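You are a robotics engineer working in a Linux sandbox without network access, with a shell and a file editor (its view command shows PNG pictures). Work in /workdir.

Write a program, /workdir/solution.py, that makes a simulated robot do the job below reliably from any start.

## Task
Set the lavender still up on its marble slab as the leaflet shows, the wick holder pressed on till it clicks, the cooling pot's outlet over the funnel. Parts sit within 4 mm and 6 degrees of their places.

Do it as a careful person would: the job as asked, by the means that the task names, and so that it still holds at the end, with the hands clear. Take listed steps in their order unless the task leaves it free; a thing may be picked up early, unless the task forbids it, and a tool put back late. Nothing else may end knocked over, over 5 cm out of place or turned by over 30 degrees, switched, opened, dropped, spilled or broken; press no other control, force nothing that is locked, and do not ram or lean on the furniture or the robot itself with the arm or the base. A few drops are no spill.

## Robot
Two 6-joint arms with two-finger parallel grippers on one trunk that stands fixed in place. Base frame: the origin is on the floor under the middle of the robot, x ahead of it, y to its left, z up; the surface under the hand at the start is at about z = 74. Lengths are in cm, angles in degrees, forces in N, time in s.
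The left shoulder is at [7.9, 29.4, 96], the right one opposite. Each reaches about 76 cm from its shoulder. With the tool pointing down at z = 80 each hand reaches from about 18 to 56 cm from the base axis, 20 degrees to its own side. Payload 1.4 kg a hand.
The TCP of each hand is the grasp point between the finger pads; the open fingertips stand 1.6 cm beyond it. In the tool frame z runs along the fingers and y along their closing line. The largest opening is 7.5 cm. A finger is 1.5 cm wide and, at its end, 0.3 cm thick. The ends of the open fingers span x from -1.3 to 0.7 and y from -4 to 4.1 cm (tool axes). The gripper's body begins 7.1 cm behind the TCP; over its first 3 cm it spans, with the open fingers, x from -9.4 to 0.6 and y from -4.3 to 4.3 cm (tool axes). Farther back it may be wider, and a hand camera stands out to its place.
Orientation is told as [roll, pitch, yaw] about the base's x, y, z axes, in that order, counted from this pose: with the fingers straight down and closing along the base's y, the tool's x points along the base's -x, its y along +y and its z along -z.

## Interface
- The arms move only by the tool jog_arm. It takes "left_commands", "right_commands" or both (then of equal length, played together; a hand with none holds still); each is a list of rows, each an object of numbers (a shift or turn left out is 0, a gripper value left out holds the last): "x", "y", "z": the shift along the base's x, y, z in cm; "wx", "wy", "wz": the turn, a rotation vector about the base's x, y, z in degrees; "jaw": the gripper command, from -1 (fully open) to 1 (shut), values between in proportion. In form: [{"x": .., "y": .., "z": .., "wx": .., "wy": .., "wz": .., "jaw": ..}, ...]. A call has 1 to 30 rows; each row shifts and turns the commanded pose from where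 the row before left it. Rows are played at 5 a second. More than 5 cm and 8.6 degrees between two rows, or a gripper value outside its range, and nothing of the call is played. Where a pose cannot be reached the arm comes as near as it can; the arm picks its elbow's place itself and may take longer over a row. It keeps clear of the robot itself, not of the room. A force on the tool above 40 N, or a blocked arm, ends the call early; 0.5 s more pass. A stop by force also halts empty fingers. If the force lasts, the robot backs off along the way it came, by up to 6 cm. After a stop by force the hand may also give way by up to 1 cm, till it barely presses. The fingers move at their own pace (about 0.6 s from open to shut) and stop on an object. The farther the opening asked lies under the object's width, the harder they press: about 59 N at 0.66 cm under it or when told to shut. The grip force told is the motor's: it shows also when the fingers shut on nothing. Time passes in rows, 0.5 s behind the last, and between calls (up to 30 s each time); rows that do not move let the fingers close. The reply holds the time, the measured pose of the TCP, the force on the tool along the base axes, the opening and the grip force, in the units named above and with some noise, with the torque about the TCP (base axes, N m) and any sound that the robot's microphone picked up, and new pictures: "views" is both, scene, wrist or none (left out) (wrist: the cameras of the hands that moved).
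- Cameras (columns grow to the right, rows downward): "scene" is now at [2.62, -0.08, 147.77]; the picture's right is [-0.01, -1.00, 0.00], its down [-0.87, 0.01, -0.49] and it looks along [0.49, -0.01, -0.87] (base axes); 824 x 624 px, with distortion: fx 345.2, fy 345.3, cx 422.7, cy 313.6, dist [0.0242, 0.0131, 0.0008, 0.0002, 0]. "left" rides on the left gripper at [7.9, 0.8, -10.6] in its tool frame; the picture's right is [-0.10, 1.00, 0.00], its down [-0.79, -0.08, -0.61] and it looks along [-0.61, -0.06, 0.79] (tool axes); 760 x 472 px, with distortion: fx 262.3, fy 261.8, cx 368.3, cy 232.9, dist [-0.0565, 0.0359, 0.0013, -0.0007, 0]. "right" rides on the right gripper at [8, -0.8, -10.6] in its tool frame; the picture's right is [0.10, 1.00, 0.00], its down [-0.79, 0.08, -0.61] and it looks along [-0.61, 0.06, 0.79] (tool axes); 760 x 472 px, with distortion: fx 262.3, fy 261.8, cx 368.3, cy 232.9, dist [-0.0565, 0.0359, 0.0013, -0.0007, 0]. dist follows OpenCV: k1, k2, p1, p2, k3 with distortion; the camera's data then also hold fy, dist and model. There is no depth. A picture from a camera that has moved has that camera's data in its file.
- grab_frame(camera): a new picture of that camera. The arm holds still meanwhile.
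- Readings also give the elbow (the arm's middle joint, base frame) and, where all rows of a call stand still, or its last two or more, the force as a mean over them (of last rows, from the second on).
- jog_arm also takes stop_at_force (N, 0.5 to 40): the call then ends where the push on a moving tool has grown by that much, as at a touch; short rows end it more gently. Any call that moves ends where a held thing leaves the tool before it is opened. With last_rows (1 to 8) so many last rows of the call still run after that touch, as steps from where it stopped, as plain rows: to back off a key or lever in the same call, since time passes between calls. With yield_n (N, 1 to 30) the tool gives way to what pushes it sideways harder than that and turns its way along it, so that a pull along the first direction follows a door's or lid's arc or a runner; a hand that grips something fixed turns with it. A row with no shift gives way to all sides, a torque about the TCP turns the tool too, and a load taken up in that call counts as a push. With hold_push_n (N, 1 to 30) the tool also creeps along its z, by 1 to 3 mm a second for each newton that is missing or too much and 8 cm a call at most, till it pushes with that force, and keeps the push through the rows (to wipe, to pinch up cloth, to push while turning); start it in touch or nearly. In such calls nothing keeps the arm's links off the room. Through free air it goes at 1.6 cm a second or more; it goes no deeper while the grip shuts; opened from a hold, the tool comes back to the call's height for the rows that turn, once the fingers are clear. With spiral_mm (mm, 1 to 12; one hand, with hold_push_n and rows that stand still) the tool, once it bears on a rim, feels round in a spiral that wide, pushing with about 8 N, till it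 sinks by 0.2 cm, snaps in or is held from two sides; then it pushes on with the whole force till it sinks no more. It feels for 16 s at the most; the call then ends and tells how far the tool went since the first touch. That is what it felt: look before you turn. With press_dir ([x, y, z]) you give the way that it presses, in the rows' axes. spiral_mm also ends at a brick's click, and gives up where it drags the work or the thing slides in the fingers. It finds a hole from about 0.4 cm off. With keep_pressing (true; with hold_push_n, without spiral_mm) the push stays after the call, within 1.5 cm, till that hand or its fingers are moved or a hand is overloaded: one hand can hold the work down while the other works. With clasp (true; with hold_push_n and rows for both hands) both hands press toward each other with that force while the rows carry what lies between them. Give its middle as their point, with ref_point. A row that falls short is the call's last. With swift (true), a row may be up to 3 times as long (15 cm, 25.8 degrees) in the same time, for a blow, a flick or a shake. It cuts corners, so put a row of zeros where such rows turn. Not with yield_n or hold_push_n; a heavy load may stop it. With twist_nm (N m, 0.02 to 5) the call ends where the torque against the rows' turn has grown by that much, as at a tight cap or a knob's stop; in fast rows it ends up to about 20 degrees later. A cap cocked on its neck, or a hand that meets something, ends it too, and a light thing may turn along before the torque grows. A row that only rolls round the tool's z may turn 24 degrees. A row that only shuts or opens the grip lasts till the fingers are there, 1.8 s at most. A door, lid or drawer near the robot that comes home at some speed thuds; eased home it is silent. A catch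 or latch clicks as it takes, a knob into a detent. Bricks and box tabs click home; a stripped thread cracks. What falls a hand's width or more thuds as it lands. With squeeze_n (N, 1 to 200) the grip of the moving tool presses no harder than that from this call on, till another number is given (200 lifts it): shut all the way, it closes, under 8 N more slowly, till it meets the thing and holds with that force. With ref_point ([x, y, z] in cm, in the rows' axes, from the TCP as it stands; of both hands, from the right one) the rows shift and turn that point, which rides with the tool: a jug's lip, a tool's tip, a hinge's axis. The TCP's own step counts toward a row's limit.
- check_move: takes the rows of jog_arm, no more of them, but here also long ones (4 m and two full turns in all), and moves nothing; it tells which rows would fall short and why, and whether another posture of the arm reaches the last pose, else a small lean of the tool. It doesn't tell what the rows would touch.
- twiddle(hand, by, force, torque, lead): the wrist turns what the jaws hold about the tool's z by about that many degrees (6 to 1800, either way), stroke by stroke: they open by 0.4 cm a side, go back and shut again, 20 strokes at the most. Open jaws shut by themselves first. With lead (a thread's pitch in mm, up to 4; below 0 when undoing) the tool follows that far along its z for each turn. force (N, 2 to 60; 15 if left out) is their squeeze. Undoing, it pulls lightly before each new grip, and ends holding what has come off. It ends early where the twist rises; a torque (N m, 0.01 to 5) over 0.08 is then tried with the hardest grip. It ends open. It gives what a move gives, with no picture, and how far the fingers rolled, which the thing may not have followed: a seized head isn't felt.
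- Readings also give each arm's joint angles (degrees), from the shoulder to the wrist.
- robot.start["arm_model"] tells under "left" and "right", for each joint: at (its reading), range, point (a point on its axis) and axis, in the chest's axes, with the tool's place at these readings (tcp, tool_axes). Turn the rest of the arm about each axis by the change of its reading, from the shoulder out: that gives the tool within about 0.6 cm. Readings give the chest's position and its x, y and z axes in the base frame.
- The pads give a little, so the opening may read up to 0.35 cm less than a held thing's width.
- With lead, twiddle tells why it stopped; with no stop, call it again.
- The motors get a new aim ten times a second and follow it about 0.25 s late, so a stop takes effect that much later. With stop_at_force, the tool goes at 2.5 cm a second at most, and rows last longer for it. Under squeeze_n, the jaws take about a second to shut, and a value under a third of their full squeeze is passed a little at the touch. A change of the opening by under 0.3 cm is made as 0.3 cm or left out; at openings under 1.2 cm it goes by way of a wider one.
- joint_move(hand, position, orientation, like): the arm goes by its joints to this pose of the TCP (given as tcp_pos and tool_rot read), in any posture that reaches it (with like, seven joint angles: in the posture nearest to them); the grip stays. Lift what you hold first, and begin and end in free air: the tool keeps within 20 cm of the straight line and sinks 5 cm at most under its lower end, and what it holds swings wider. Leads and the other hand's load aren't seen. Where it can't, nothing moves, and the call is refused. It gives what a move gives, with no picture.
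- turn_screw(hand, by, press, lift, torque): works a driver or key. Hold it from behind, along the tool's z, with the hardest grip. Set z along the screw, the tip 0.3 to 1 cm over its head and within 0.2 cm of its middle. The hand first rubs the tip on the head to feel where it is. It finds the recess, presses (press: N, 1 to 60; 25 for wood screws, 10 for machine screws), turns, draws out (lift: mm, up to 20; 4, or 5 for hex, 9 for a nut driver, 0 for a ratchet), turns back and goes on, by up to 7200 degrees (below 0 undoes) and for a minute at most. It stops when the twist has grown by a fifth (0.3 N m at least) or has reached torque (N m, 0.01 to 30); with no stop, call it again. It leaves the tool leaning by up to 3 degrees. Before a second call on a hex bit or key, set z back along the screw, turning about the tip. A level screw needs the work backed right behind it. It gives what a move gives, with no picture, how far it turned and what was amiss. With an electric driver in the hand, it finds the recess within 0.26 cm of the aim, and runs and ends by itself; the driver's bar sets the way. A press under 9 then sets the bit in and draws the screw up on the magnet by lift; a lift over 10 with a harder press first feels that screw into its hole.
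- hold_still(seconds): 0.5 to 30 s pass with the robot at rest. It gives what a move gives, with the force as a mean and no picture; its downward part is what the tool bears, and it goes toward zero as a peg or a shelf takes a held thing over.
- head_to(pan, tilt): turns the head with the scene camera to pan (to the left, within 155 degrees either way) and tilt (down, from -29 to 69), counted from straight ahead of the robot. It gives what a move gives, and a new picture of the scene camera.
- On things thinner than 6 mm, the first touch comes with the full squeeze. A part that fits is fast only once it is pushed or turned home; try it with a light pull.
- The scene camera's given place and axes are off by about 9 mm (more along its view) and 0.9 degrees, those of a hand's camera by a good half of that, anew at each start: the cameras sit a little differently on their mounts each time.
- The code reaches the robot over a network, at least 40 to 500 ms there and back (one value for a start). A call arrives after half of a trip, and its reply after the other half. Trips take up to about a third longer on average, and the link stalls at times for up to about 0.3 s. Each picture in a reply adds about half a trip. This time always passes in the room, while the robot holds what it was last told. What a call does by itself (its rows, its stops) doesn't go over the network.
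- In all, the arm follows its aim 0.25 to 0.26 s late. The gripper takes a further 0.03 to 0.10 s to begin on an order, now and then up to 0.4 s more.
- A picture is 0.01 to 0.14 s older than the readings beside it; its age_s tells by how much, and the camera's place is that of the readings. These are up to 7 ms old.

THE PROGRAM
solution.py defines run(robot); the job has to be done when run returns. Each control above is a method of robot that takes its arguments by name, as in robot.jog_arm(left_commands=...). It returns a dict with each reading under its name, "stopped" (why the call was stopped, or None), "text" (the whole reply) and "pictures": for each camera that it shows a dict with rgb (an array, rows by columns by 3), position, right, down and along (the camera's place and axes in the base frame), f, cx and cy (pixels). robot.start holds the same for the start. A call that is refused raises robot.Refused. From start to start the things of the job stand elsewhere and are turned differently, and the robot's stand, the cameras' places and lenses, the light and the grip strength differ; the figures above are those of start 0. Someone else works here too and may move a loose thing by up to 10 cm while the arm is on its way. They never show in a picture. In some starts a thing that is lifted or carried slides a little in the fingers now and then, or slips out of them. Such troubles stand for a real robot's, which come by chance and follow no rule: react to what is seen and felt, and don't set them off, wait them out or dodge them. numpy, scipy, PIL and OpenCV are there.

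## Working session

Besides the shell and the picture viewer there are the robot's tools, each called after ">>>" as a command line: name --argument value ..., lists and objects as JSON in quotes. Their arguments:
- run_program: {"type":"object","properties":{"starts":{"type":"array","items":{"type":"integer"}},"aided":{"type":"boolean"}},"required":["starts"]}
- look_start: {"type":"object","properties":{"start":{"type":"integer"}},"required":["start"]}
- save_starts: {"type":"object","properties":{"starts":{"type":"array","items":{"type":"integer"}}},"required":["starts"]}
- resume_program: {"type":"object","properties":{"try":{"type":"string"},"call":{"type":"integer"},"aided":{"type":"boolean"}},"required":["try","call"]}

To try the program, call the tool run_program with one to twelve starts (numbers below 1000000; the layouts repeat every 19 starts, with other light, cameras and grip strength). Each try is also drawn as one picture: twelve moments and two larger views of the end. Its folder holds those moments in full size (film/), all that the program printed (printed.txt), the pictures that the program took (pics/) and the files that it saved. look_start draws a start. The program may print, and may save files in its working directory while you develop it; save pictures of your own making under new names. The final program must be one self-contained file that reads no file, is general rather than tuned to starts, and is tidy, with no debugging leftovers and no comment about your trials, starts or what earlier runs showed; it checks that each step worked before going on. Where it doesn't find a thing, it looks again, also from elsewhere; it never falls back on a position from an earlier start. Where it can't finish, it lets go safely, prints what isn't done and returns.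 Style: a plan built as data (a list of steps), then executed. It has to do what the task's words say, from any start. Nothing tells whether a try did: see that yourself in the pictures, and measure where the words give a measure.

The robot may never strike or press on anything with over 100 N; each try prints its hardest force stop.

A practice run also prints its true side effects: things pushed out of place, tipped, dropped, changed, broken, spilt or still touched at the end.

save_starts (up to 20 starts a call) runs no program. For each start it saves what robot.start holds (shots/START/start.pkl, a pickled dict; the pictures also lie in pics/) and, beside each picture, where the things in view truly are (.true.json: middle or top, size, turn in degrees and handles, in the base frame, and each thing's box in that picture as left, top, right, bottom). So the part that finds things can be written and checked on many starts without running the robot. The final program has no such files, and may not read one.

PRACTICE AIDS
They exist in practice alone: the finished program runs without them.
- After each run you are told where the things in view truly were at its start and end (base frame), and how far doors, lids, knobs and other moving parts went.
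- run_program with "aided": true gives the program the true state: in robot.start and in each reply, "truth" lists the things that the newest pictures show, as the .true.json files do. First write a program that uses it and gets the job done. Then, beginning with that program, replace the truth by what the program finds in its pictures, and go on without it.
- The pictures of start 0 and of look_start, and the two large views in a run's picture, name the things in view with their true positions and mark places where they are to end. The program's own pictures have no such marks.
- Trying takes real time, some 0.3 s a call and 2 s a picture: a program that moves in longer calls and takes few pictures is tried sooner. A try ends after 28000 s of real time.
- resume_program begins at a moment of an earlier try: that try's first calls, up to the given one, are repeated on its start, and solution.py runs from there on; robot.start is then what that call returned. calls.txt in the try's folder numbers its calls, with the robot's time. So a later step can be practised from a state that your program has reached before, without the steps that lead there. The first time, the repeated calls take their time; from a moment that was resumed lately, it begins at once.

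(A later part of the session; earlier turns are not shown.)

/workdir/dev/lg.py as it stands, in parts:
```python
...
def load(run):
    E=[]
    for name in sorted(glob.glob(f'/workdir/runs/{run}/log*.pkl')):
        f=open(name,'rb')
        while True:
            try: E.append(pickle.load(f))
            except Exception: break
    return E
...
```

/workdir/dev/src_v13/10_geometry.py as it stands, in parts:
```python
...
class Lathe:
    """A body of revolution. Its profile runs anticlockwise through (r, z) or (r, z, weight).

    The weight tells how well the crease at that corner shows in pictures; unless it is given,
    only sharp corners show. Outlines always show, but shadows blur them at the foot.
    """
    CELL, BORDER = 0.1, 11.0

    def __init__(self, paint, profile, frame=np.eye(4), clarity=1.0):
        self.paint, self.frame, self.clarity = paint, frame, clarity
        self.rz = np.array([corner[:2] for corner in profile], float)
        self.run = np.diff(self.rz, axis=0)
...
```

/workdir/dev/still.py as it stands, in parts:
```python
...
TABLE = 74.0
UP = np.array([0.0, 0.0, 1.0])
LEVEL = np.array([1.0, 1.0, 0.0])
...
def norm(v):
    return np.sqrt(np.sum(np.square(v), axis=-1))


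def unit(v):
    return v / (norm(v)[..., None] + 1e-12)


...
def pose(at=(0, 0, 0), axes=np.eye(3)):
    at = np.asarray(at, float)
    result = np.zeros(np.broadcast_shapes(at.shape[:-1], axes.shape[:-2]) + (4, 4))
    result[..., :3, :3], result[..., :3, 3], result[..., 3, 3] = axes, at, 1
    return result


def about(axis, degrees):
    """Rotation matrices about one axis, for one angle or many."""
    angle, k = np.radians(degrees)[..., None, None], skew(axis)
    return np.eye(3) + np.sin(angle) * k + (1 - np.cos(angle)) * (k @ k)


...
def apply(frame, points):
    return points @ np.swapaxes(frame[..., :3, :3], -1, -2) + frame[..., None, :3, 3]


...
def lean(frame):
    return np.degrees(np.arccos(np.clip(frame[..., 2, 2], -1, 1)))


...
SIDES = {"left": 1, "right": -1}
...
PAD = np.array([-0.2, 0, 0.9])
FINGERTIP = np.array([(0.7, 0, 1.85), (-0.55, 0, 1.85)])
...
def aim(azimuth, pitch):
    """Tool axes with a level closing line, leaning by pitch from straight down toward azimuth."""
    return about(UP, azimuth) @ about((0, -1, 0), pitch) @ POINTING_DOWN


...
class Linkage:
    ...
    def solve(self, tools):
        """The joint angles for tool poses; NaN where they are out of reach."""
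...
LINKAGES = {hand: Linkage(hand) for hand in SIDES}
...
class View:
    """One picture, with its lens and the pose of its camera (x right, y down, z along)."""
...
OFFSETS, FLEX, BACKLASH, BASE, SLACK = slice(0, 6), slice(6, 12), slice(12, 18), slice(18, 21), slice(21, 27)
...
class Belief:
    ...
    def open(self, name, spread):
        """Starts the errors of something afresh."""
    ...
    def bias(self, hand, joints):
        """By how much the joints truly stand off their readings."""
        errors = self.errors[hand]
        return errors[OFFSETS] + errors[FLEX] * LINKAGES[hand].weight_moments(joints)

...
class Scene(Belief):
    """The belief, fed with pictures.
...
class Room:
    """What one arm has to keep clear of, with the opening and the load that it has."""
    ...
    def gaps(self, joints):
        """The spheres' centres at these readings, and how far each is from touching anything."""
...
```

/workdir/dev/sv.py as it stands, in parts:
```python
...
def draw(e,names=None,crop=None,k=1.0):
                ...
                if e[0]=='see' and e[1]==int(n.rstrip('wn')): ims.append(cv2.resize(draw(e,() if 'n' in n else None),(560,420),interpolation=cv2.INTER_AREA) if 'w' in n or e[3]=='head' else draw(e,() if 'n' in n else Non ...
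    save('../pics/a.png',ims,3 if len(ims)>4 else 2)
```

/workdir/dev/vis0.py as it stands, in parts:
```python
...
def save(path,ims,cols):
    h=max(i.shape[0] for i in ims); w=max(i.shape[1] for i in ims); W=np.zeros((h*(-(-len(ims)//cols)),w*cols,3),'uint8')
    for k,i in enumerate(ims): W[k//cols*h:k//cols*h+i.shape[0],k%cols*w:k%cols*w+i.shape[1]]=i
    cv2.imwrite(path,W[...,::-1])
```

```bash
cd /workdir/dev; export OMP_NUM_THREADS=1 OPENBLAS_NUM_THREADS=1; cat > a14.py <<'E'
from lg import *
import collections,os
X={'burner':-9.3,'trivet':-9.3,'boiler':-9.3,'column':-9.3,'dome':-9.3,'thermometer':-9.3,'flask':11.44,'funnel':11.44,'pedestal':4.21,'coil':4.21}
rows=[]
for run in sorted(glob.glob('/workdir/runs/044_*')+glob.glob('/workdir/runs/039_*')):
    E=load(os.path.basename(run)); T={}; last={}
    for e in E:
        if e[0]=='plan': hand=e[3].hand; tr=e[3]
        if e[0]=='see':
            T={**T,**e[9]}; n=e[2]; F=e[8]
            if n in X and n in e[9] and 'slab' in T and 'place' in e[10] and tr.step.onto and tr.step.part==n:
                a=np.radians(T['slab']['turn']) if 'turn' in T['slab'] else np.radians(T['slab']['yaw'])
                nom=np.array(T['slab']['centre'][:2])+X[n]*np.array([np.cos(a),np.sin(a)])
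                d=np.array(e[9][n]['centre'][:2])-nom; u=unit(nom-(6,30*SIDES[hand])); v=np.array([-u[1],u[0]])*SIDES[hand]
                b=(F[n][:3,3]-apply(F['slab'],np.array([X[n],0,0.]))[0])[:2]
                par=tr.step.onto; dp=np.array(e[9][n]['centre'][:2])-(nom if par in('slab','pipe','pot') else np.array(T[par]['centre'][:2]))
                k='held' if 'lower' in e[10] else 'carry' if 'carry' in e[10] else 'free'
                last[n,k]=[d@u,d@v,b@u,b@v,dp@u,dp@v]
    for (n,k),v in last.items(): rows.append((os.path.basename(run),n,k,v))
pickle.dump(rows,open('a14.pkl','wb'))
np.set_printoptions(precision=1,suppress=True)
for n in X:
    for k in('held','free'):
        A=np.array([r[3] for r in rows if r[1]==n and r[2]==k])*10
        if len(A): print(f'{n:12}{k} n{len(A)} true {A[:,:2].mean(0)} sd {A[:,:2].std(0)} believed {A[:,2:4].mean(0)} sd {A[:,2:4].std(0)} err sd {(A[:,:2]-A[:,2:4]).std(0)} | vs parent {A[:,4:].mean(0)} sd {A[:,4:].std(0)} max {norm(A[:,:2]).max():.1f}')
E
python - <<'E'
from lg import *
E=load('044_start104')
e=[e for e in E if e[0]=='see'][3]; print(e[9]['slab'])
E
python a14.py
```

```text
{'name': 'marble slab', 'centre': [46.0, -7.9, 75.0], 'size': [31.0, 13.6, 2.0], 'yaw': -162.0, 'tilt': 0, 'foot_top_z': [74.0, 76.0]}
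burner      held n21 true [ 0.  -0.3] sd [0.7 0.6] believed [ 0.1 -0.3] sd [0.6 0.4] err sd [0.7 0.6] | vs parent [ 0.  -0.3] sd [0.7 0.6] max 1.8
trivet      held n21 true [-1.  -0.4] sd [0.7 0.7] believed [-0.8 -0.2] sd [0.6 0.6] err sd [0.4 0.5] | vs parent [-1.  -0.4] sd [0.7 0.7] max 2.0
boiler      held n21 true [-0.4 -0.6] sd [0.8 0.8] believed [-1.2 -0.2] sd [1.  0.6] err sd [0.4 0.4] | vs parent [ 0.5 -0.1] sd [0.7 0.6] max 2.2
column      held n21 true [-0.6 -0.6] sd [0.8 1. ] believed [-0.5 -0.1] sd [0.7 0.6] err sd [0.6 0.6] | vs parent [ 0.  -0.2] sd [0.5 0.8] max 3.0
dome        held n21 true [ 0.3 -1.2] sd [0.8 1. ] believed [-0.4 -0.3] sd [0.8 0.5] err sd [0.7 0.7] | vs parent [ 0.8 -0.3] sd [0.6 0.6] max 2.9
thermometer held n19 true [-0.5 -0.4] sd [1.2 1.3] believed [0.3 0.5] sd [0.9 0.8] err sd [1.1 0.8] | vs parent [-0.5 -0.4] sd [1.2 1.3] max 3.4
flask       held n21 true [-0.4 -0.4] sd [0.8 0.7] believed [-0.2 -0.1] sd [0.6 0.4] err sd [0.6 0.7] | vs parent [-0.4 -0.4] sd [0.8 0.7] max 2.2
funnel      held n21 true [ 0.6 -0.5] sd [1.8 1.2] believed [0.4 0. ] sd [1.7 1.1] err sd [0.9 0.7] | vs parent [ 0.5 -0.1] sd [1.  0.9] max 5.7
pedestal    held n21 true [-0.3 -0.3] sd [0.7 0.8] believed [ 0.3 -0.2] sd [0.5 0.5] err sd [0.4 0.4] | vs parent [-0.3 -0.3] sd [0.7 0.8] max 2.0
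coil        held n21 true [-0.8 -0.5] sd [1.1 0.7] believed [-0.4 -0. ] sd [1.  0.5] err sd [0.7 0.5] | vs parent [-0.8 -0.5] sd [1.1 0.7] max 3.3
```

```bash
cd /workdir/dev; export OMP_NUM_THREADS=1 OPENBLAS_NUM_THREADS=1; python - <<'E'
import pickle,numpy as np
rows=pickle.load(open('a14.pkl','rb')); np.set_printoptions(precision=1,suppress=True)
for n in ['burner','trivet','boiler','column','dome','thermometer','flask','funnel','pedestal','coil']:
    A=np.array([r[3] for r in rows if r[1]==n and r[2]=='carry'])*10
    d=np.linalg.norm(A[:,:2],axis=1)
    print(f'{n:12} n{len(A)} true {A[:,:2].mean(0)} sd {A[:,:2].std(0)} believed {A[:,2:4].mean(0)} sd {A[:,2:4].std(0)} | vs parent {A[:,4:].mean(0)} sd {A[:,4:].std(0)} top3 {np.sort(d)[-3:]}')
for r in rows:
    if r[2]=='carry' and np.hypot(*r[3][:2])>.3: print(r[0],r[1],np.array(r[3])*10)
E
```

```text
burner       n21 true [ 0.  -0.4] sd [0.7 0.6] believed [ 0.2 -0.1] sd [0.4 0.4] | vs parent [ 0.  -0.4] sd [0.7 0.6] top3 [1.4 1.8 1.8]
trivet       n21 true [-1.  -0.4] sd [0.7 0.8] believed [-0.7 -0.1] sd [0.5 0.5] | vs parent [-1.  -0.4] sd [0.7 0.8] top3 [2. 2. 2.]
boiler       n21 true [-0.4 -0.5] sd [0.9 0.9] believed [-1.  -0.1] sd [0.6 0.7] | vs parent [ 0.5 -0. ] sd [0.7 0.5] top3 [2.2 2.3 2.6]
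column       n21 true [-0.6 -0.7] sd [1. 1.] believed [-0.4 -0. ] sd [0.7 0.7] | vs parent [ 0.1 -0.2] sd [0.6 0.6] top3 [2.7 2.7 3. ]
dome         n21 true [ 0.1 -1.1] sd [0.8 0.7] believed [-0.4 -0.1] sd [0.7 0.4] | vs parent [ 0.5 -0.3] sd [0.5 0.5] top3 [2.1 2.2 2.3]
thermometer  n19 true [-0.4 -0.3] sd [1.2 1.2] believed [0.2 0.7] sd [0.9 0.8] | vs parent [-0.4 -0.3] sd [1.2 1.2] top3 [2.7 2.8 3.2]
flask        n21 true [-0.2 -0.3] sd [0.8 0.7] believed [ 0.2 -0.1] sd [0.4 0.4] | vs parent [-0.2 -0.3] sd [0.8 0.7] top3 [1.7 2.  2. ]
funnel       n21 true [ 0.2 -0.4] sd [0.7 0.7] believed [ 0.3 -0.1] sd [0.6 0.7] | vs parent [ 0.2 -0.1] sd [0.6 0.7] top3 [1.5 1.6 1.7]
pedestal     n21 true [-0.2 -0.3] sd [0.6 0.5] believed [ 0.3 -0.2] sd [0.4 0.4] | vs parent [-0.2 -0.3] sd [0.6 0.5] top3 [1.3 1.3 1.4]
coil         n21 true [-0.2 -0.3] sd [0.8 0.6] believed [-0.3  0.1] sd [0.7 0.4] | vs parent [-0.2 -0.3] sd [0.8 0.6] top3 [1.4 2.  2.4]
044_start110 thermometer [-2.6 -1.9  0.   0.4 -2.6 -1.9]
```

```bash
cd /workdir/dev; export OMP_NUM_THREADS=1 OPENBLAS_NUM_THREADS=1; cat > a15.py <<'E'
from lg import *
import os
R=[]
for run in sorted(glob.glob('/workdir/runs/04[47]_*')+glob.glob('/workdir/runs/03[6-9]_*')):
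    C=[e for e in load(os.path.basename(run)) if e[0]=='call']
    for a,b in zip(C,C[1:]):
        if a[3]!='jog_arm' or b[3]!='jog_arm': continue
        h='left' if 'left_commands' in a[4] else 'right'; rows=b[4].get(h+'_commands')
        if not rows or len(rows)>1 or a[5]['stopped'] or len(a[4][h+'_commands'])<2: continue
        if 'lower' in a[9] or 'release' in b[9]: continue
        q=a[5][h+'_joint angles']; d=np.array(b[5][h+'_tcp_pos'])-a[5][h+'_tcp_pos']
        R.append((q[3],a[9].split('/')[-1],d,os.path.basename(run),a[1],np.array(b[5][h+'_joint angles'])-q))
for kind in('travel','glide','trim'):
    for lo,hi in((20,30),(30,35),(35,40),(40,50),(50,60),(60,80),(80,170)):
        D=np.array([r[2] for r in R if r[1]==kind and lo<=r[0]<hi])
        if len(D): print(kind,lo,hi,len(D),'median',np.median(norm(D)).round(2),'p90',np.percentile(norm(D),90).round(2),'mean dz',D[:,2].mean().round(2))
for r in R:
    if r[0]<36: print(r[3],r[4],r[1],r[0],r[2].round(2),r[5].round(1))
E
python a15.py
```

```text
travel 20 30 8 median 0.43 p90 0.47 mean dz -0.25
travel 30 35 1 median 0.01 p90 0.01 mean dz -0.01
travel 40 50 1 median 0.0 p90 0.0 mean dz 0.0
travel 60 80 9 median 0.02 p90 0.03 mean dz -0.0
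travel 80 170 21 median 0.02 p90 0.06 mean dz -0.02
glide 35 40 1 median 0.21 p90 0.21 mean dz 0.08
glide 50 60 4 median 0.07 p90 0.15 mean dz -0.0
glide 60 80 45 median 0.06 p90 0.18 mean dz -0.03
glide 80 170 195 median 0.05 p90 0.17 mean dz -0.03
trim 20 30 1 median 0.01 p90 0.01 mean dz -0.01
trim 30 35 2 median 0.05 p90 0.08 mean dz 0.02
trim 40 50 3 median 0.04 p90 0.05 mean dz -0.01
trim 50 60 4 median 0.18 p90 0.27 mean dz 0.07
trim 60 80 41 median 0.04 p90 0.2 mean dz -0.0
trim 80 170 76 median 0.04 p90 0.11 mean dz 0.01
037_start10 50 travel 26.5 [-0.03  0.   -0.06] [0.  0.  0.  0.1 0.  0.  0.1]
037_start10 56 travel 25.1 [ 0.    0.01 -0.03] [0.1 0.  0.  0.1 0.  0.  0. ]
038_start10 47 travel 20.8 [0.21 0.01 0.16] [ 0.   0.8  0.  -1.6  0.2  0.   0. ]
038_start10 53 travel 22.7 [-0.17  0.   -0.44] [0.  0.1 0.  0.5 0.  0.  0. ]
039_start67 302 trim 31.3 [ 0.    0.   -0.01] [ 0.  -0.1  0.   0.1  0.  -0.1  0. ]
044_start105 284 travel 27.1 [-0.21  0.02 -0.42] [0.  0.  0.  0.5 0.  0.  0. ]
044_start105 290 travel 25.9 [-0.16  0.02 -0.41] [ 0.   0.1  0.   0.5 -0.1  0.   0. ]
044_start105 319 trim 32.0 [ 0.03 -0.05  0.06] [-0.1  0.2  0.  -0.5  0.3 -0.1 -0.2]
047_start2005 37 travel 25.4 [-0.17  0.02 -0.4 ] [ 0.   0.   0.   0.5 -0.1  0.   0. ]
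047_start2005 47 trim 27.8 [ 0.01  0.   -0.01] [ 0.   0.1  0.  -0.1  0.   0.   0. ]
047_start2005 56 travel 31.8 [ 0.    0.01 -0.01] [ 0.   0.1  0.   0.  -0.1  0.   0. ]
047_start2005 63 travel 22.9 [-0.14  0.02 -0.41] [0.  0.  0.  0.5 0.  0.  0. ]
```

```bash
cd /workdir/dev; export OMP_NUM_THREADS=1 OPENBLAS_NUM_THREADS=1; cat > a16.py <<'E'
from lg import *
st=pickle.load(open('/workdir/shots/1000/start.pkl','rb')) if glob.glob('/workdir/shots/1000/start.pkl') else None
if st: print([j['range'] for j in st['arm_model']['right']['joints']] if 'joints' in st['arm_model']['right'] else st['arm_model']['right'].keys())
sc=Scene(); L=LINKAGES['right']
def tool(d,p,roll,tips,bite,meagre):
    ax=aim(-7.,p)@about(UP,roll); a0=aim(-7.,p); pad=PAD+(0,0,.35*meagre)
    h=tips+max((a0[2]@(pad-FINGERTIP).T).max(),1.7-pad[2]); inw=unit(a0[:,2]*LEVEL)
    ex=max((inw@a0@(FINGERTIP-pad).T).max()-bite,0)
    return pose(np.array([6,-30,TABLE])+d*inw+h*UP-ex*inw-ax@pad,ax)
room=Room(sc,'right',[],5.05)
for tips,bite in((1.45,.6),(1.45,.9),(1.8,2),(1.2,.6)):
  for roll in(0,10,15,20,25,-10,-20):
    out=[]
    for lim in(25.75,33,40):
        best=(0,0)
        for p in np.arange(50,75,.5):
            for d in np.arange(74,66,-.05):
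                q=L.solve(tool(d,p,roll,tips,bite,2 if bite<2 else 1))
                if q[2]>=lim: break
            g=room.gaps(q[None])[1][0]; nf=2*len(L.finger)
            if g[nf:].min()>.12 and g[:nf].min()>.03 and d>best[0]: best=(round(d,2),p)
        out.append(best)
    print(tips,bite,roll,[(float(a),float(b)) for a,b in out])
print('needed',np.hypot(70.6,8.8))
E
python a16.py
```

```text
dict_keys(['at', 'range', 'point', 'axis', 'slides', 'tcp', 'tool_axes'])
1.45 0.6 0 [(73.2, 59.5), (72.75, 59.5), (72.1, 59.5)]
1.45 0.6 10 [(73.2, 59.5), (72.75, 59.5), (72.15, 59.5)]
1.45 0.6 15 [(73.25, 59.5), (72.8, 59.5), (72.15, 59.5)]
1.45 0.6 20 [(73.4, 60.0), (72.95, 60.0), (72.35, 60.0)]
1.45 0.6 25 [(73.6, 60.5), (73.15, 60.5), (72.5, 60.5)]
1.45 0.6 -10 [(73.35, 60.0), (72.9, 60.0), (72.25, 60.0)]
1.45 0.6 -20 [(73.8, 61.5), (73.35, 61.5), (72.7, 61.5)]
1.45 0.9 0 [(73.2, 59.5), (72.75, 59.5), (72.1, 59.5)]
1.45 0.9 10 [(73.2, 59.5), (72.75, 59.5), (72.15, 59.5)]
1.45 0.9 15 [(73.25, 59.5), (72.8, 59.5), (72.15, 59.5)]
1.45 0.9 20 [(73.4, 60.0), (72.95, 60.0), (72.35, 60.0)]
1.45 0.9 25 [(73.6, 60.5), (73.15, 60.5), (72.5, 60.5)]
1.45 0.9 -10 [(73.35, 60.0), (72.9, 60.0), (72.25, 60.0)]
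1.45 0.9 -20 [(73.8, 61.5), (73.35, 61.5), (72.7, 61.5)]
1.8 2 0 [(73.15, 60.5), (72.7, 60.5), (72.1, 60.5)]
1.8 2 10 [(73.2, 60.5), (72.75, 60.5), (72.1, 60.5)]
1.8 2 15 [(73.35, 61.0), (72.9, 61.0), (72.3, 61.0)]
1.8 2 20 [(73.4, 61.0), (72.95, 61.0), (72.3, 61.0)]
1.8 2 25 [(73.7, 62.0), (73.25, 62.0), (72.6, 62.0)]
1.8 2 -10 [(73.45, 61.5), (73.0, 61.5), (72.35, 61.5)]
1.8 2 -20 [(73.85, 63.0), (73.4, 63.0), (72.8, 63.0)]
1.2 0.6 0 [(72.9, 58.5), (72.45, 58.5), (71.85, 58.5)]
1.2 0.6 10 [(72.9, 58.5), (72.45, 58.5), (71.85, 58.5)]
1.2 0.6 15 [(72.95, 58.5), (72.5, 58.5), (71.9, 58.5)]
1.2 0.6 20 [(73.15, 59.0), (72.7, 59.0), (72.05, 59.0)]
1.2 0.6 25 [(73.3, 59.5), (72.85, 59.5), (72.25, 59.5)]
1.2 0.6 -10 [(73.05, 59.0), (72.6, 59.0), (72.0, 59.0)]
1.2 0.6 -20 [(73.5, 60.5), (73.05, 60.5), (72.45, 60.5)]
needed 71.14632808515137
```

```bash
cd /workdir/dev; export OMP_NUM_THREADS=1 OPENBLAS_NUM_THREADS=1; python - <<'E'
from lg import *
np.set_printoptions(precision=2,suppress=True,linewidth=200)
st=pickle.load(open('/workdir/shots/1000/start.pkl','rb')); print(st['arm_model']['right']['range'])
L=LINKAGES['right']
for run in('047_start2005','044_start105','039_start67','039_start86','038_start10','038_start29','037_start10'):
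    print(run)
    for e in load(run):
        if e[0]=='see' and e[2]=='thermometer' and 'take_hold' in e[10] and 'thermometer' in e[7] and 'thermometer' in e[8] and e[3]!='head':
            sc=pickle.loads(e[5]); q=sc.postures['right'][0]; F=e[8]; T=F['right']; Tr=L.tool(q); th=F['thermometer'][:3,3]
            if T[0,3]<70: continue
            print(e[1],'q',q,'bias',sc.bias('right',q),'base',sc.errors['right'][BASE],'| pitch read/believed',round(180-lean(Tr),1),round(180-lean(T),1),'d read/believed',round(norm(Tr[:2,3]-(6,-30)),2),round(norm(T[:2,3]-(6,-30)),2),'z',round(Tr[2,3],2),round(T[2,3],2),'th',round(norm(th[:2]-(6,-30)),2),'q%.2f s%.0f'%e[7]['thermometer'][:2])
E
```

```text
[[-148.0, 173.0], [-88.0, 118.0], [0.0, 0.0], [2.0, 175.0], [-88.0, 88.0], [2.0, 178.0], [-118.0, 118.0]]
047_start2005
37 q [-7.09 80.85 24.8  17.95 89.36 -0.49] bias [ 0.05 -0.8   0.93 -1.86 -1.17 -0.56] base [-0.18 -0.   -0.14] | pitch read/believed 56.4 58.2 d read/believed 70.85 71.13 z 82.4 83.17 th 71.9 q0.14 s3
38 q [-7.09 80.71 25.64 17.74 89.36 -0.5 ] bias [ 0.05 -0.8   0.93 -1.86 -1.17 -0.56] base [-0.18 -0.   -0.14] | pitch read/believed 55.9 57.8 d read/believed 70.68 70.96 z 82.0 82.89 th 72.56 q0.49 s0
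44 q [-5.76 78.62 31.94 10.58 95.1   3.01] bias [ 0.03 -0.71  0.63 -1.73 -1.21 -0.58] base [-0.24 -0.01 -0.16] | pitch read/believed 59.0 60.8 d read/believed 71.2 71.42 z 82.06 82.97 th 72.44 q0.54 s0
45 q [-5.71 84.78 29.17  7.97 94.82  2.69] bias [ 0.04 -0.72  0.56 -1.7  -1.21 -0.57] base [-0.24 -0.01 -0.17] | pitch read/believed 58.2 60.0 d read/believed 71.16 71.43 z 77.52 78.42 th 72.48 q0.49 s0
56 q [-6.99 79.02 31.77 11.12 88.91 -0.37] bias [ 0.02 -0.75  0.58 -1.71 -1.22 -0.58] base [-0.25 -0.01 -0.18] | pitch read/believed 58.1 60.0 d read/believed 71.02 71.24 z 81.51 82.46 th 72.78 q0.43 s1
63 q [-5.9  83.27 22.99 14.67 94.81  2.88] bias [ 0.04 -0.63  0.4  -1.66 -1.22 -0.59] base [-0.28 -0.02 -0.18] | pitch read/believed 59.2 61.0 d read/believed 71.75 71.98 z 81.9 82.75 th 72.52 q0.17 s10
64 q [-5.89 83.43 23.23 14.77 94.8   2.87] bias [ 0.04 -0.63  0.4  -1.66 -1.22 -0.59] base [-0.28 -0.02 -0.18] | pitch read/believed 58.7 60.6 d read/believed 71.61 71.84 z 81.49 82.33 th 72.73 q0.45 s0
044_start105
284 q [-7.1  80.45 26.91 15.04 89.74 -0.48] bias [ 0.46  0.08  0.27 -2.   -1.13 -0.5 ] base [-0.36 -0.21  0.15] | pitch read/believed 57.6 59.3 d read/believed 71.14 71.28 z 82.21 82.74 th 71.96 q0.06 s0
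290 q [-5.71 80.06 25.63 15.55 95.15  3.  ] bias [ 0.42  0.06  0.3  -2.   -1.14 -0.51] base [-0.37 -0.22  0.14] | pitch read/believed 58.9 60.5 d read/believed 71.45 71.57 z 83.51 84.02 th 71.9 q0.14 s4
314 q [-8.2  77.49 33.54  9.82 84.63 -3.02] bias [ 0.44  0.15  0.04 -1.83 -1.12 -0.52] base [-0.4  -0.25  0.19] | pitch read/believed 59.3 61.1 d read/believed 71.14 71.23 z 82.46 83.33 th 72.0 q0.45 s2
315 q [-7.64 83.07 32.23  6.25 84.71 -3.36] bias [ 0.44  0.12  0.01 -1.84 -1.12 -0.52] base [-0.4  -0.25  0.19] | pitch read/believed 58.6 60.4 d read/believed 71.07 71.17 z 77.85 78.77 th 72.1 q0.53 s1
039_start67
297 q [-7.23 79.09 30.09 11.32 89.77 -0.73] bias [ 0.51  0.02  0.17 -1.86 -1.02 -0.07] base [-0.39 -0.38  0.16] | pitch read/believed 59.5 61.4 d read/believed 71.51 71.64 z 82.63 83.55 th 72.12 q0.54 s1
298 q [-6.98 83.43 32.44  6.42 90.   -0.63] bias [ 0.52 -0.03  0.13 -1.86 -1.03 -0.07] base [-0.4  -0.38  0.15] | pitch read/believed 57.7 59.6 d read/believed 70.85 70.99 z 77.17 78.08 th 72.19 q0.59 s0
039_start86
038_start10
47 q [ -2.04  86.3   21.05  19.96 114.95  15.58] bias [ 0.24 -1.68  3.11 -2.8  -0.85 -0.05] base [-0.42 -0.07 -0.05] | pitch read/believed 56.7 57.6 d read/believed 69.48 69.41 z 78.83 79.32 th 70.82 q0.02 s0
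53 q [ -1.83  82.6   22.75  18.06 114.77  15.57] bias [ 0.24 -1.66  3.09 -2.79 -0.85 -0.06] base [-0.42 -0.08 -0.05] | pitch read/believed 60.0 61.0 d read/believed 70.5 70.38 z 82.5 83.0 th 70.82 q0.06 s4
038_start29
037_start10
50 q [ -3.68  79.65  26.68  16.41 105.6    9.32] bias [ 0.28 -0.74  1.51 -2.49 -1.18 -0.21] base [-0.6  -0.12  0.14] | pitch read/believed 58.6 60.3 d read/believed 70.78 70.64 z 83.19 84.26 th 71.75 q0.52 s3
56 q [ -3.75  81.4   24.81  16.88 105.17   9.05] bias [ 0.28 -0.81  1.3  -2.37 -1.16 -0.2 ] base [-0.63 -0.12  0.12] | pitch read/believed 58.2 59.8 d read/believed 70.83 70.69 z 82.33 83.17 th 72.18 q0.50 s0
```

```bash
cd /workdir/dev; export OMP_NUM_THREADS=1 OPENBLAS_NUM_THREADS=1; python - <<'E'
from sv import *
np.set_printoptions(precision=2,suppress=True,linewidth=200)
E=load('047_start2005'); ims=[]
for e in E:
    if e[0]=='see' and e[1] in(38,44,45): ims.append(draw(e,crop=(250,90,490,330),k=2.2))
    if e[0]=='shot':
        im=cv2.resize(e[3]['rgb'][90:330,250:490],None,fx=2.2,fy=2.2,interpolation=cv2.INTER_CUBIC)[::-1,::-1].copy(); cv2.putText(im,e[2],(5,18),0,.6,(255,255,0),1); ims.append(im)
        print(e[2],e[6].grip, 'tool in part',(np.linalg.inv(e[5])@e[4])[:3,3],'planned',e[6].tool[:3,3], 'f',e[3]['f'])
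E=load('044_start105')
for e in E:
    if e[0]=='see' and e[1] in(321,): ims.append(draw(e,crop=(250,90,490,330),k=2.2))
save('../pics/a.png',ims,3)
E
```

```text
before Grip(width=3.05, tips=1.8, beside=0.0, squeeze=22, pitches=(-30, 75), meagre=1, bite=2.0, play=2.0, origin=(0, 0, 0)) tool in part [-1.21  0.13  3.27] planned [-1.16  0.2   3.34] f 262.3
after Grip(width=3.05, tips=1.8, beside=0.0, squeeze=22, pitches=(-30, 75), meagre=1, bite=2.0, play=2.0, origin=(0, 0, 0)) tool in part [-1.13  0.12  3.23] planned [-1.16  0.2   3.34] f 262.3
```

View /workdir/pics/a.png

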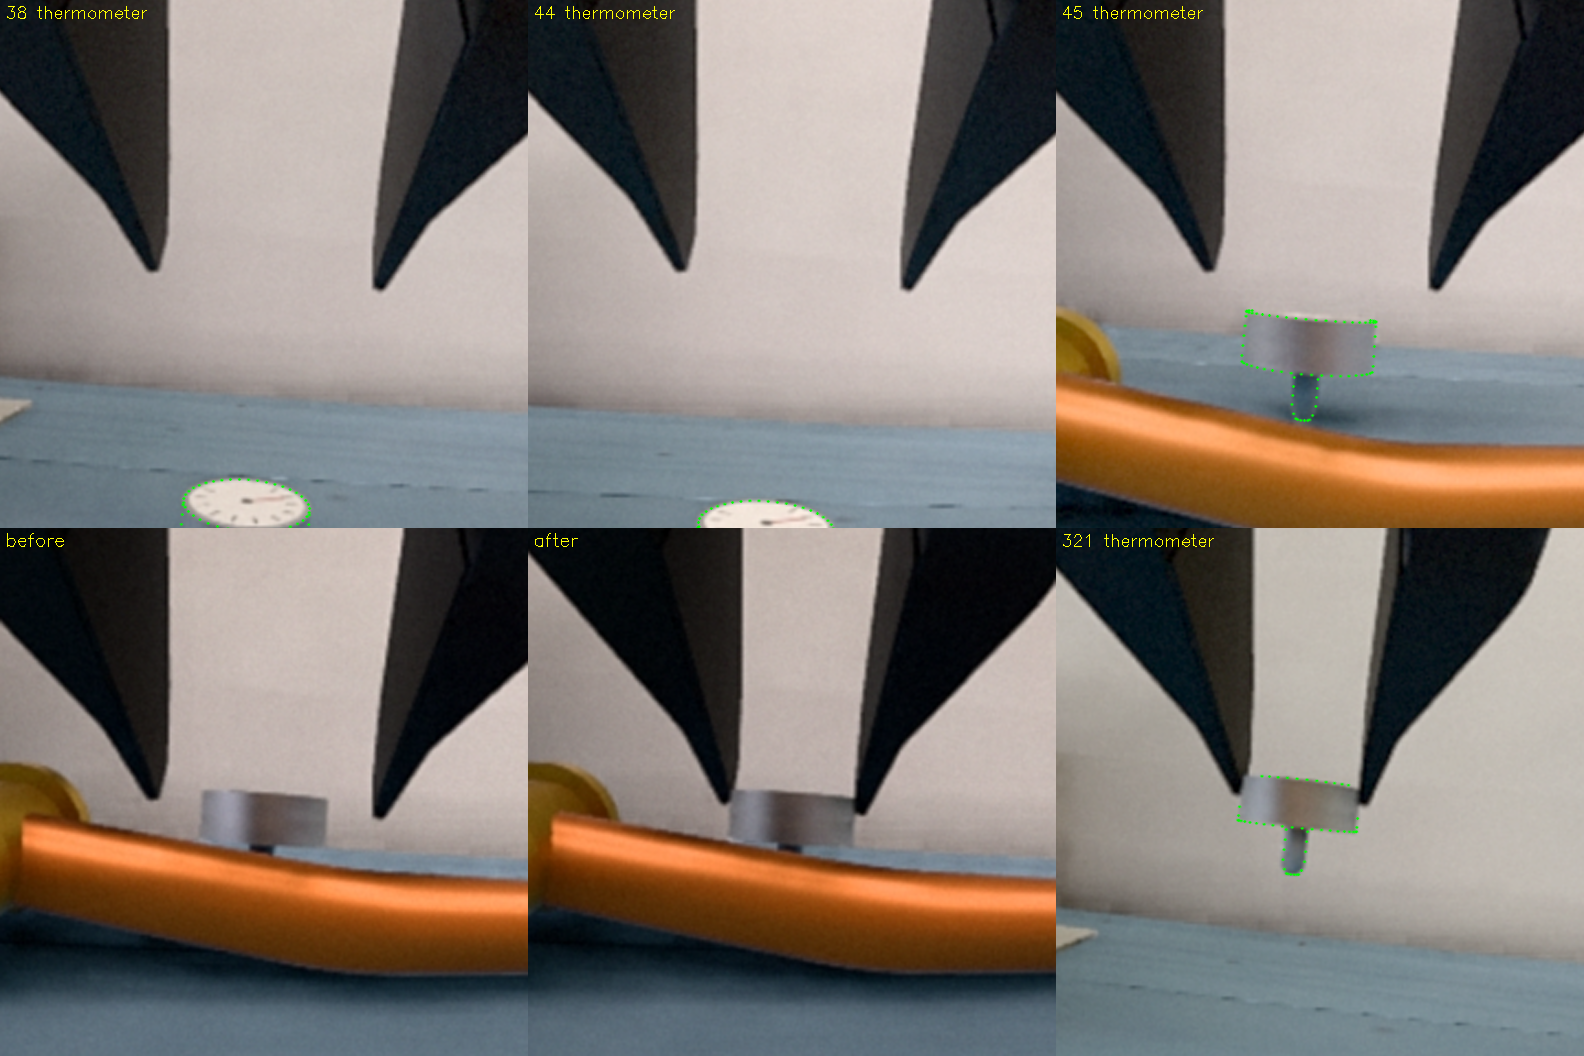

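```bash
cd /workdir/dev; export OMP_NUM_THREADS=1 OPENBLAS_NUM_THREADS=1; python lg.py 046_start67 24 44 | cut -c1-220; python lg.py 046_start86 34 40 | cut -c1-200; grep -n "TABLE =" -A3 src/*.py | head; grep -n "table_\|EDGE\|edge of" src/4*.py | head -20
```

```text
24 t71 r170 take_hold/go/catch_up 0r  [ 32.97 -21.91  94.63] F [-0.  1.  2.] w 7.5 
25 t74 r178 take_hold/go/travel 12r  [ 63.14 -36.14  87.54] F [-7.  0.  1.] w 3.6 
   see25 pip68 the60 pip57 | true-sla [ 17.4 -29.3   4.4] err [ 0.04 -0.3  -0.03] tilt 0/0.0
26 t77 r186 take_hold/glide 7r  [ 63.62 -36.12  84.38] F [ 1. -0.  1.] w 3.6 
   see26 pip69 the53 pip56 | true-sla [ 17.4 -29.3   4.4] err [ 0.02 -0.29 -0.03] tilt 0/0.0
27 t79 r190 take_hold/glide 4r  [ 63.59 -35.92  83.54] F [ 2. -0.  3.] w 3.6 
28 t80 r194 take_hold/set_opening 1r {'squeeze_n': 60.0} [ 63.66 -35.85  83.47] F [-0.  0.  2.] w 1.45 
29 t82 r205 glide 8r  [ 63.72 -35.9   88.01] F [-0.  1. -3.] w 1.44 
   load 1.03
   see29 pip75/12 the46 pip55 | true-sla [ 16.4 -29.    8.4] err [ 0.48 -0.37 -0.02] tilt 5/6.0
30 t92 r239 go/travel 23r  [32.78  7.   90.32] F [-1. -1.  0.] w 1.44 
   load 0.92
31 t94 r249 glide 11r  [33.02  6.88 83.56] F [-0. -0.  1.] w 1.44 
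   load 0.87
32 t96 r252 withdraw/set_opening 1r  [32.87  6.75 83.35] F [-1.  1.  2.] w 3.64 heard: thud, thud
33 t98 r257 withdraw/lift/glide 8r  [32.93  6.77 91.1 ] F [ 1.  1. -3.] w 3.64 
34 t99 r260 search_from_head/park/go/catch_up 0r  [32.94  6.77 91.12] F [ 0.  1. -2.] w 3.64 
35 t103 r267 search_from_head/park/go/travel 18r  [ 24.83 -47.77 100.  ] F [ 3. -2.  2.] w 3.64 
36 t104 r272 search_from_head 0r  [ 24.81 -47.78  99.99] F [ 4. -2.  2.] w 3.64 
   see36 lea62 sla62 pip82 pip26 pot59 coi43 tri67 boi52 ped65 sie50 dom54 col48 fla53 bur50 fun58 the45 wic55 | true-sla [-15.4  39.7 -74. ] err [ 32.22 -69.37  78.36] tilt 99/0.0
37 t108 r280 track_down/close_views/peer/go/catch_up 0r  [ 25.06  48.22 100.42] F [ 0.  0. -2.] w 7.5 
38 t112 r289 track_down/close_views/peer/go/travel 18r  [25.52  7.85 94.74] F [ 2. -2.  2.] w 7.5 
   see38 sla61 tri54 pip74 boi48 ped48 coi24 fla42 fun44 | true-sla [-15.4  39.7 -74. ] err [ 32.34 -69.48  78.36] tilt 99/0.0
39 t114 r292 track_down/close_views/peer/park/go/catch_up 0r  [25.53  7.85 94.74] F [ 2. -2.  1.] w 7.5 
40 t118 r301 track_down/close_views/peer/park/go/travel 17r  [ 24.93  48.08 100.  ] F [-4. -3. -2.] w 7.5 
41 t119 r302 track_down/close_views/peer/go/catch_up 0r  [ 24.67 -47.77  99.99] F [ 1. -1.  0.] w 3.64 
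42 t123 r312 track_down/close_views/peer/go/travel 17r  [25.63 -1.35 94.66] F [0. 0. 2.] w 7.5 
   see42 sla63 tri40 boi44 sie36 bur47 | true-sla [-15.4  39.7 -74. ] err [ 32.26 -69.55  78.36] tilt 99/0.0
43 t125 r316 track_down/close_views/peer/park/go/catch_up 0r  [25.58 -1.36 94.56] F [ 1. -1.  2.] w 7.5 
44 t129 r324 track_down/close_views/peer/park/go/travel 17r  [ 24.96 -47.94  99.91] F [ 0. -0. -2.] w 7.5 
34 t100 r264 search_from_head/park/go/catch_up 0r  [54.   -3.16 89.81] F [-6. -3. -2.] w 3.56 
35 t105 r273 search_from_head/park/go/travel 21r  [ 25.02 -47.97 100.01] F [ 4. -4.  2.] w 3.56 
36 t106 r277 search_from_head 0r  [ 24.97 -47.93 100.02] F [ 2. -3.  2.] w 3.56 
   see36 lea54 sla62 pip84 pip20 pot55 coi42 tri51 boi44 ped61 sie41 dom50 col34 fla43 bur47 fun52 the57 wic55 | true-sla [14.2 12.1  0. ] err [  3.24 -41.4    4.36] tilt 99/0.0
37 t110 r286 track_down/close_views/peer/go/catch_up 0r  [ 25.07  48.39 100.58] F [ 2.  1. -1.] w 7.5 
38 t114 r294 track_down/close_views/peer/go/travel 17r  [51.29  5.04 94.15] F [-4.  3. -1.] w 7.5 
   see38 sla51 boi48 pip73 pot46 fla40 fun38 wic65 the54 | true-sla [14.2 12.1  0. ] err [  3.22 -41.38   4.36] tilt 99/0.0
39 t116 r298 track_down/close_views/peer/park/go/catch_up 0r  [51.32  4.98 94.18] F [-5.  3. -0.] w 7.5 
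40 t120 r306 track_down/close_views/peer/park/go/travel 16r  [ 24.96  48.26 100.1 ] F [3. 2. 2.] w 7.5 
src/10_geometry.py:26:TABLE = 74.0
src/10_geometry.py-27-UP = np.array([0.0, 0.0, 1.0])
src/10_geometry.py-28-LEVEL = np.array([1.0, 1.0, 0.0])
src/10_geometry.py-29-
src/40_sight.py:5:CLEAR_EDGE = 0.035
src/40_sight.py:225:    merit = np.minimum(strengths, 2 * CLEAR_EDGE) * np.exp(-0.5 * ((offsets - expected[:, None]) / width) ** 2)
src/40_sight.py:227:    return offsets[best], np.minimum(strengths[best] / CLEAR_EDGE, 1) ** 2
src/45_find.py:14:def table_spots(view):
src/45_find.py:120:    spots, found = table_spots(view), {}
src/47_fallen.py:44:    spots = table_spots(overview)
```

View /workdir/runs/046_start67/film.png

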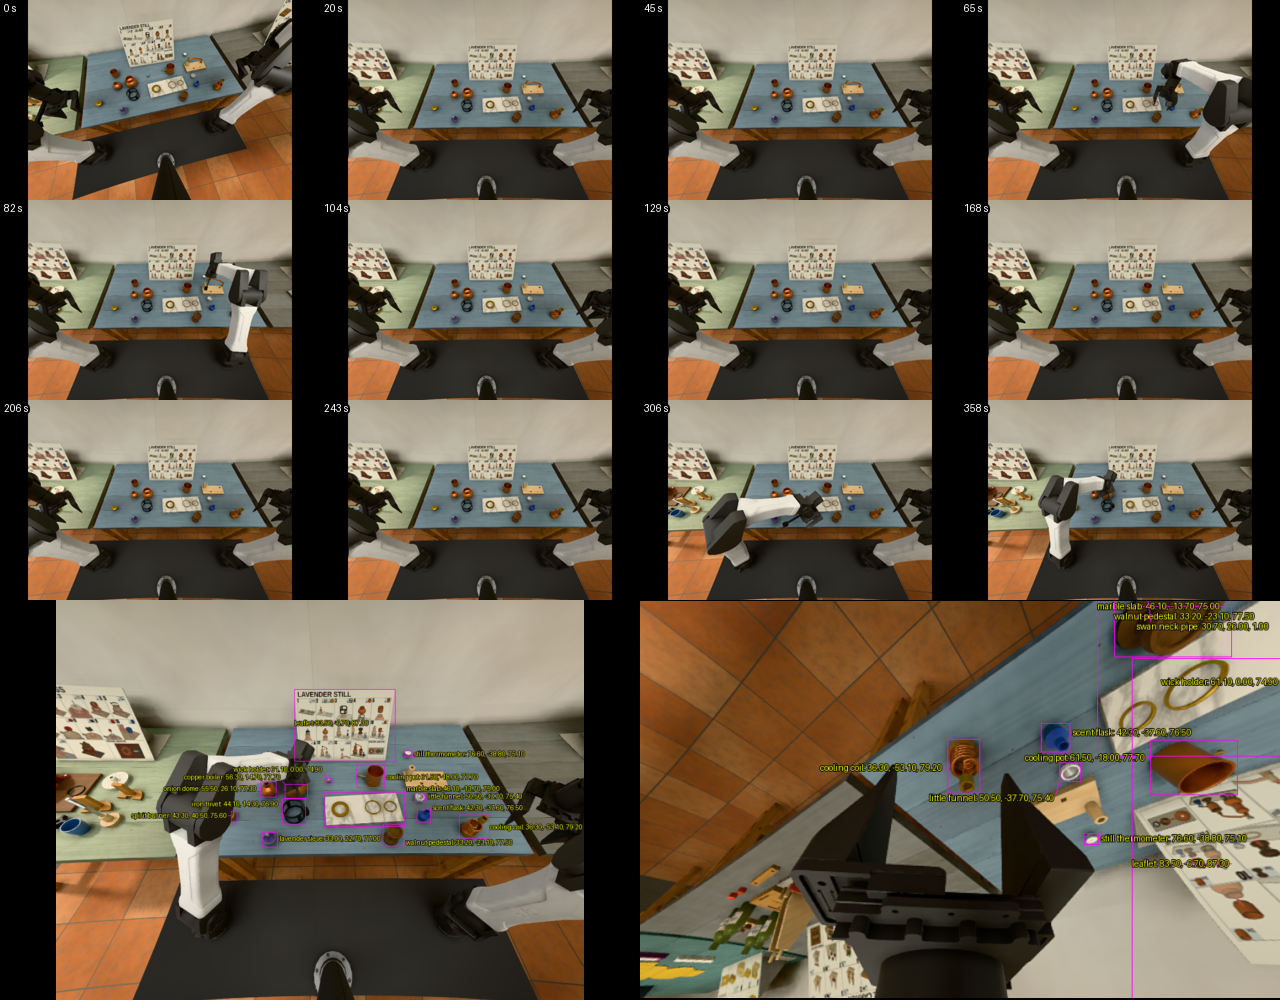

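```bash
cd /workdir/dev; export OMP_NUM_THREADS=1 OPENBLAS_NUM_THREADS=1; sed -n 1,32p src/45_find.py; grep -n "def resting" -A22 src/10_geometry.py; cat > a17.py <<'E'
from lg import *
import json
ims=[]
for s in range(1000,1019):
    st=pickle.load(open(f'/workdir/shots/{s}/start.pkl','rb')); p=st['pictures']['scene']; v=View(p)
    X,Y=np.meshgrid(np.arange(70,14.9,-.25),np.arange(60,-60.1,-.25),indexing='ij'); P=np.c_[X.ravel(),Y.ravel(),np.full(X.size,TABLE)]
    uv=v.project(P); uv=(uv[0] if isinstance(uv,tuple) else uv).reshape(*X.shape,-1)[...,:2].astype('float32')
    im=cv2.remap(p['rgb'],uv[...,0],uv[...,1],cv2.INTER_LINEAR)
    for x,c in((33,(255,0,0)),(25,(255,255,0))): cv2.line(im,(0,int((70-x)*4)),(480,int((70-x)*4)),c,1)
    T=json.load(open(glob.glob(f'/workdir/shots/{s}/**/*scene.true.json',recursive=True)[0])); T=T['things'] if isinstance(T,dict) else T
    m=min(t['centre'][0]-min(t['size'][:2])/2 for t in T if abs(t['centre'][1])<62 and t['centre'][2]>70)
    cv2.putText(im,f'{s%19} min {m:.0f}',(5,18),0,.6,(255,255,0),2); ims.append(im)
save('../pics/a.png',ims+[ims[0]*0],4)
E
python a17.py
```

```text
# ------------------------------------------------------------------- finding parts on the table

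LARGE = ("slab", "pipe rest")
LIKELY = 0.95
NOTCHED = 0.7
# What tells the yaw of a nearly round part: a line along its spout or post, the gap to the free space
# beside that, and its paints.
FINS = {"pot": (np.linspace((3.9, 0, 1.88), (7.0, 0, 1.72), 12), 0.85, ("brass", "copper")),
        "trivet": (np.linspace((2.85, 2.85, 1.3), (2.85, 2.85, 4.5), 12), 1.3, ("black",))}


def table_spots(view):
    """A grid of points on as much of the table top as the view shows."""
    top = view.paint("table") > 0.5
    top = cv2.morphologyEx(top.astype(np.uint8), cv2.MORPH_OPEN, np.ones((7, 7), np.uint8))
    spots = np.array(list(product(np.arange(20, 92, 0.7), np.arange(-64, 64, 0.7), [TABLE])))
    spots = spots[view.shows(spots)]
    pieces = cv2.connectedComponents(cv2.dilate(top, np.ones((11, 11), np.uint8)))[1] * top
    middle = view.sample(pieces.astype(np.float32), np.round(view.pixels(spots[abs(spots[:, 1]) < 35])))
    if not middle.any():
        return spots[:0]
    piece = np.bincount(middle[middle > 0].astype(int)).argmax()
    cv2.fillConvexPoly(top, cv2.convexHull(cv2.findNonZero((pieces == piece).astype(np.uint8))), 2)
    return spots[view.sample(top, view.pixels(spots)) == 2]


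def likeness(view, part, frame, reach):
    """The best score of a part near a pose on the table, and the pose that has it."""
    outline = Outline(view, part, frame)
    if outline.share < 0.35:
284:    def resting(self, tilt=0, spin=0):
285-        """Its pose on a level top at the origin, with its mark right above that."""
286-        axes = about((0, 1, 0), tilt) @ about(UP, spin)
287-        heights = (apply(pose(axes=axes) @ shape.frame, shape.skin(0.15))[:, 2].min() for shape in self.shapes)
288-        return pose(np.r_[-(axes @ self.mark)[:2], -min(heights) if tilt else 0], axes)
289-
290-    def edges(self, eye, gap):
291-        rows = []
292-        for shape in self.shapes:
293-            found = shape.edges(local(shape.frame, eye), gap)
294-            rows.append(np.c_[apply(shape.frame, found[:, :3]), found[:, 3:6] @ shape.frame[:3, :3].T,
295-                              found[:, 6] * shape.clarity])
296-        rows = np.vstack(rows)
297-        rows = rows[rows[:, 6] > 0.01]
298-        return rows[~self.hides(rows[:, :3], eye)]
299-
300-    def hides(self, points, eye):
301-        return np.any([s.hides(local(s.frame, points), local(s.frame, eye)) for s in self.shapes], axis=0)
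302-
303-    def distance(self, points):
304-        return np.min([s.distance(local(s.frame, points)) for s in self.shapes], axis=0)
305-
306-Traceback (most recent call last):
  File "/workdir/dev/a17.py", line 7, in <module>
    uv=v.project(P); uv=(uv[0] if isinstance(uv,tuple) else uv).reshape(*X.shape,-1)[...,:2].astype('float32')
       ^^^^^^^^^
AttributeError: 'View' object has no attribute 'project'
```

View /workdir/pics/a.png

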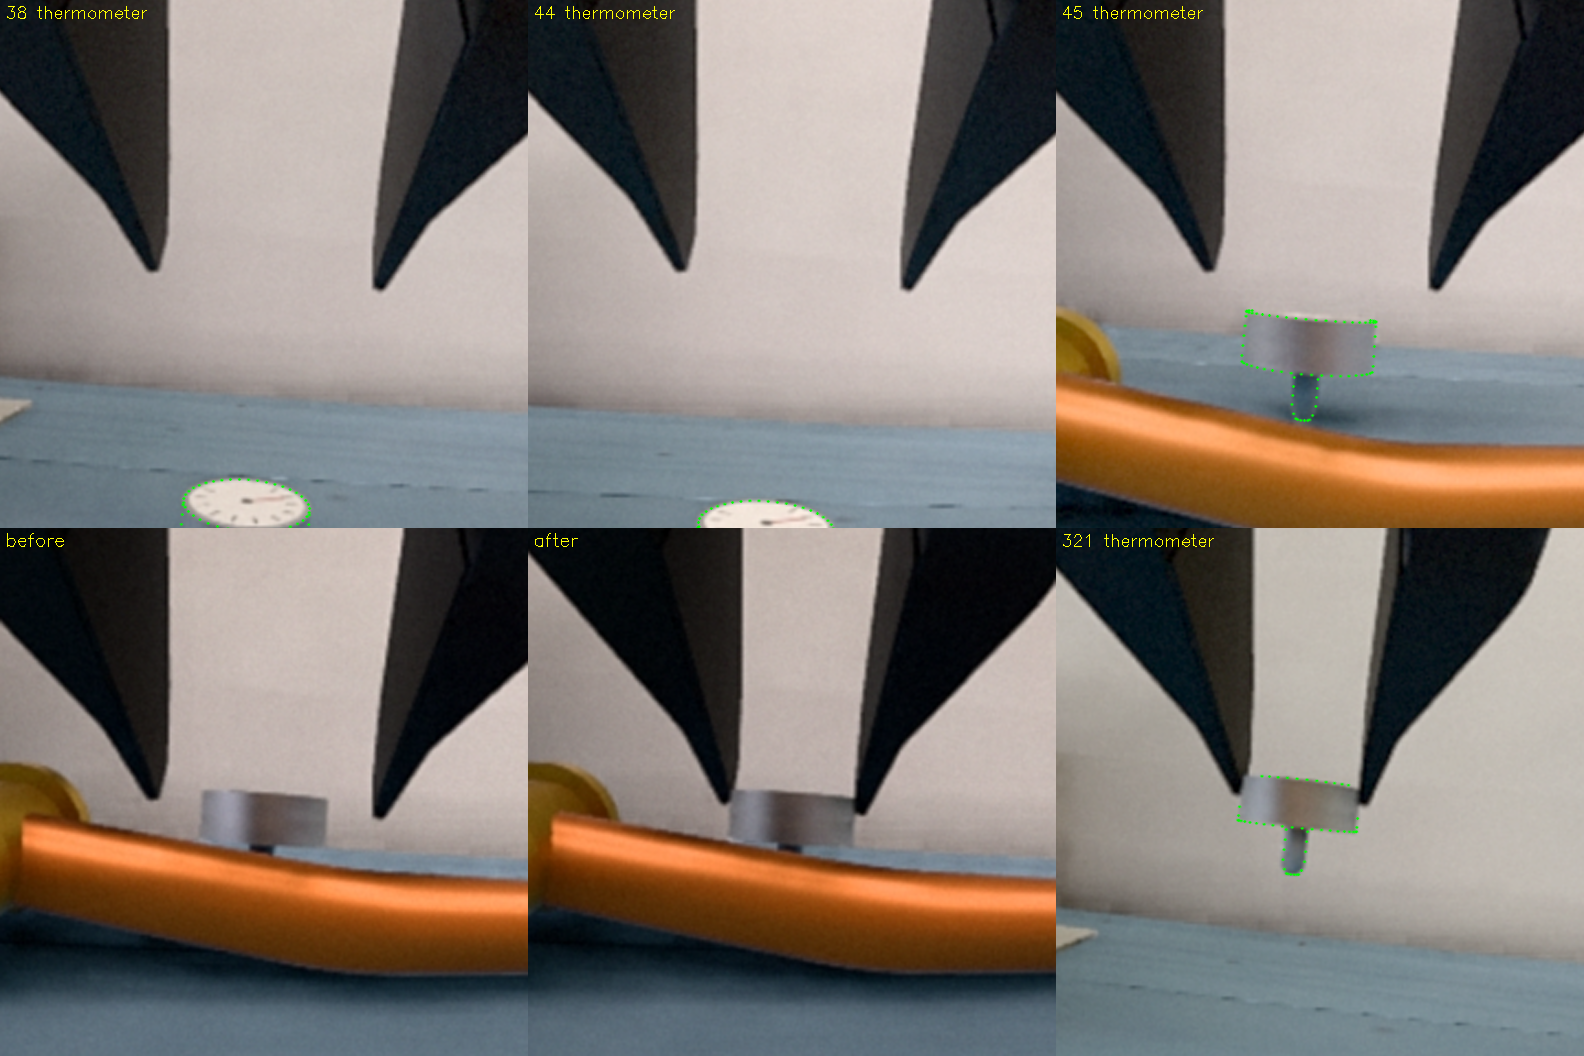

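```bash
cd /workdir/dev; export OMP_NUM_THREADS=1 OPENBLAS_NUM_THREADS=1; sed -i 's/v.project(P)/v.pixels(P)/; s/    ims.append(im)$//' a17.py; sed -i "s/; ims.append(im)/; ims.append(im); S=table_spots(v); S=S[abs(S[:,1])<35]; print(s%19,round(m),S[:,0].min().round(1),S[:,0].max().round(1))/" a17.py; python a17.py
```

```text
12 21 20.0 88.6
13 30 27.0 91.4
14 33 31.2 91.4
15 20 20.0 87.9
16 22 24.9 91.4
17 28 27.0 91.4
18 28 26.3 91.4
0 26 22.1 66.9
1 27 22.1 91.4
2 29 25.6 91.4
3 33 27.7 91.4
4 21 20.0 85.8
5 25 20.7 90.7
6 26 27.7 91.4
7 26 22.8 91.4
8 26 20.7 91.4
9 25 21.4 76.0
10 30 25.6 91.4
11 28 21.4 91.4
```

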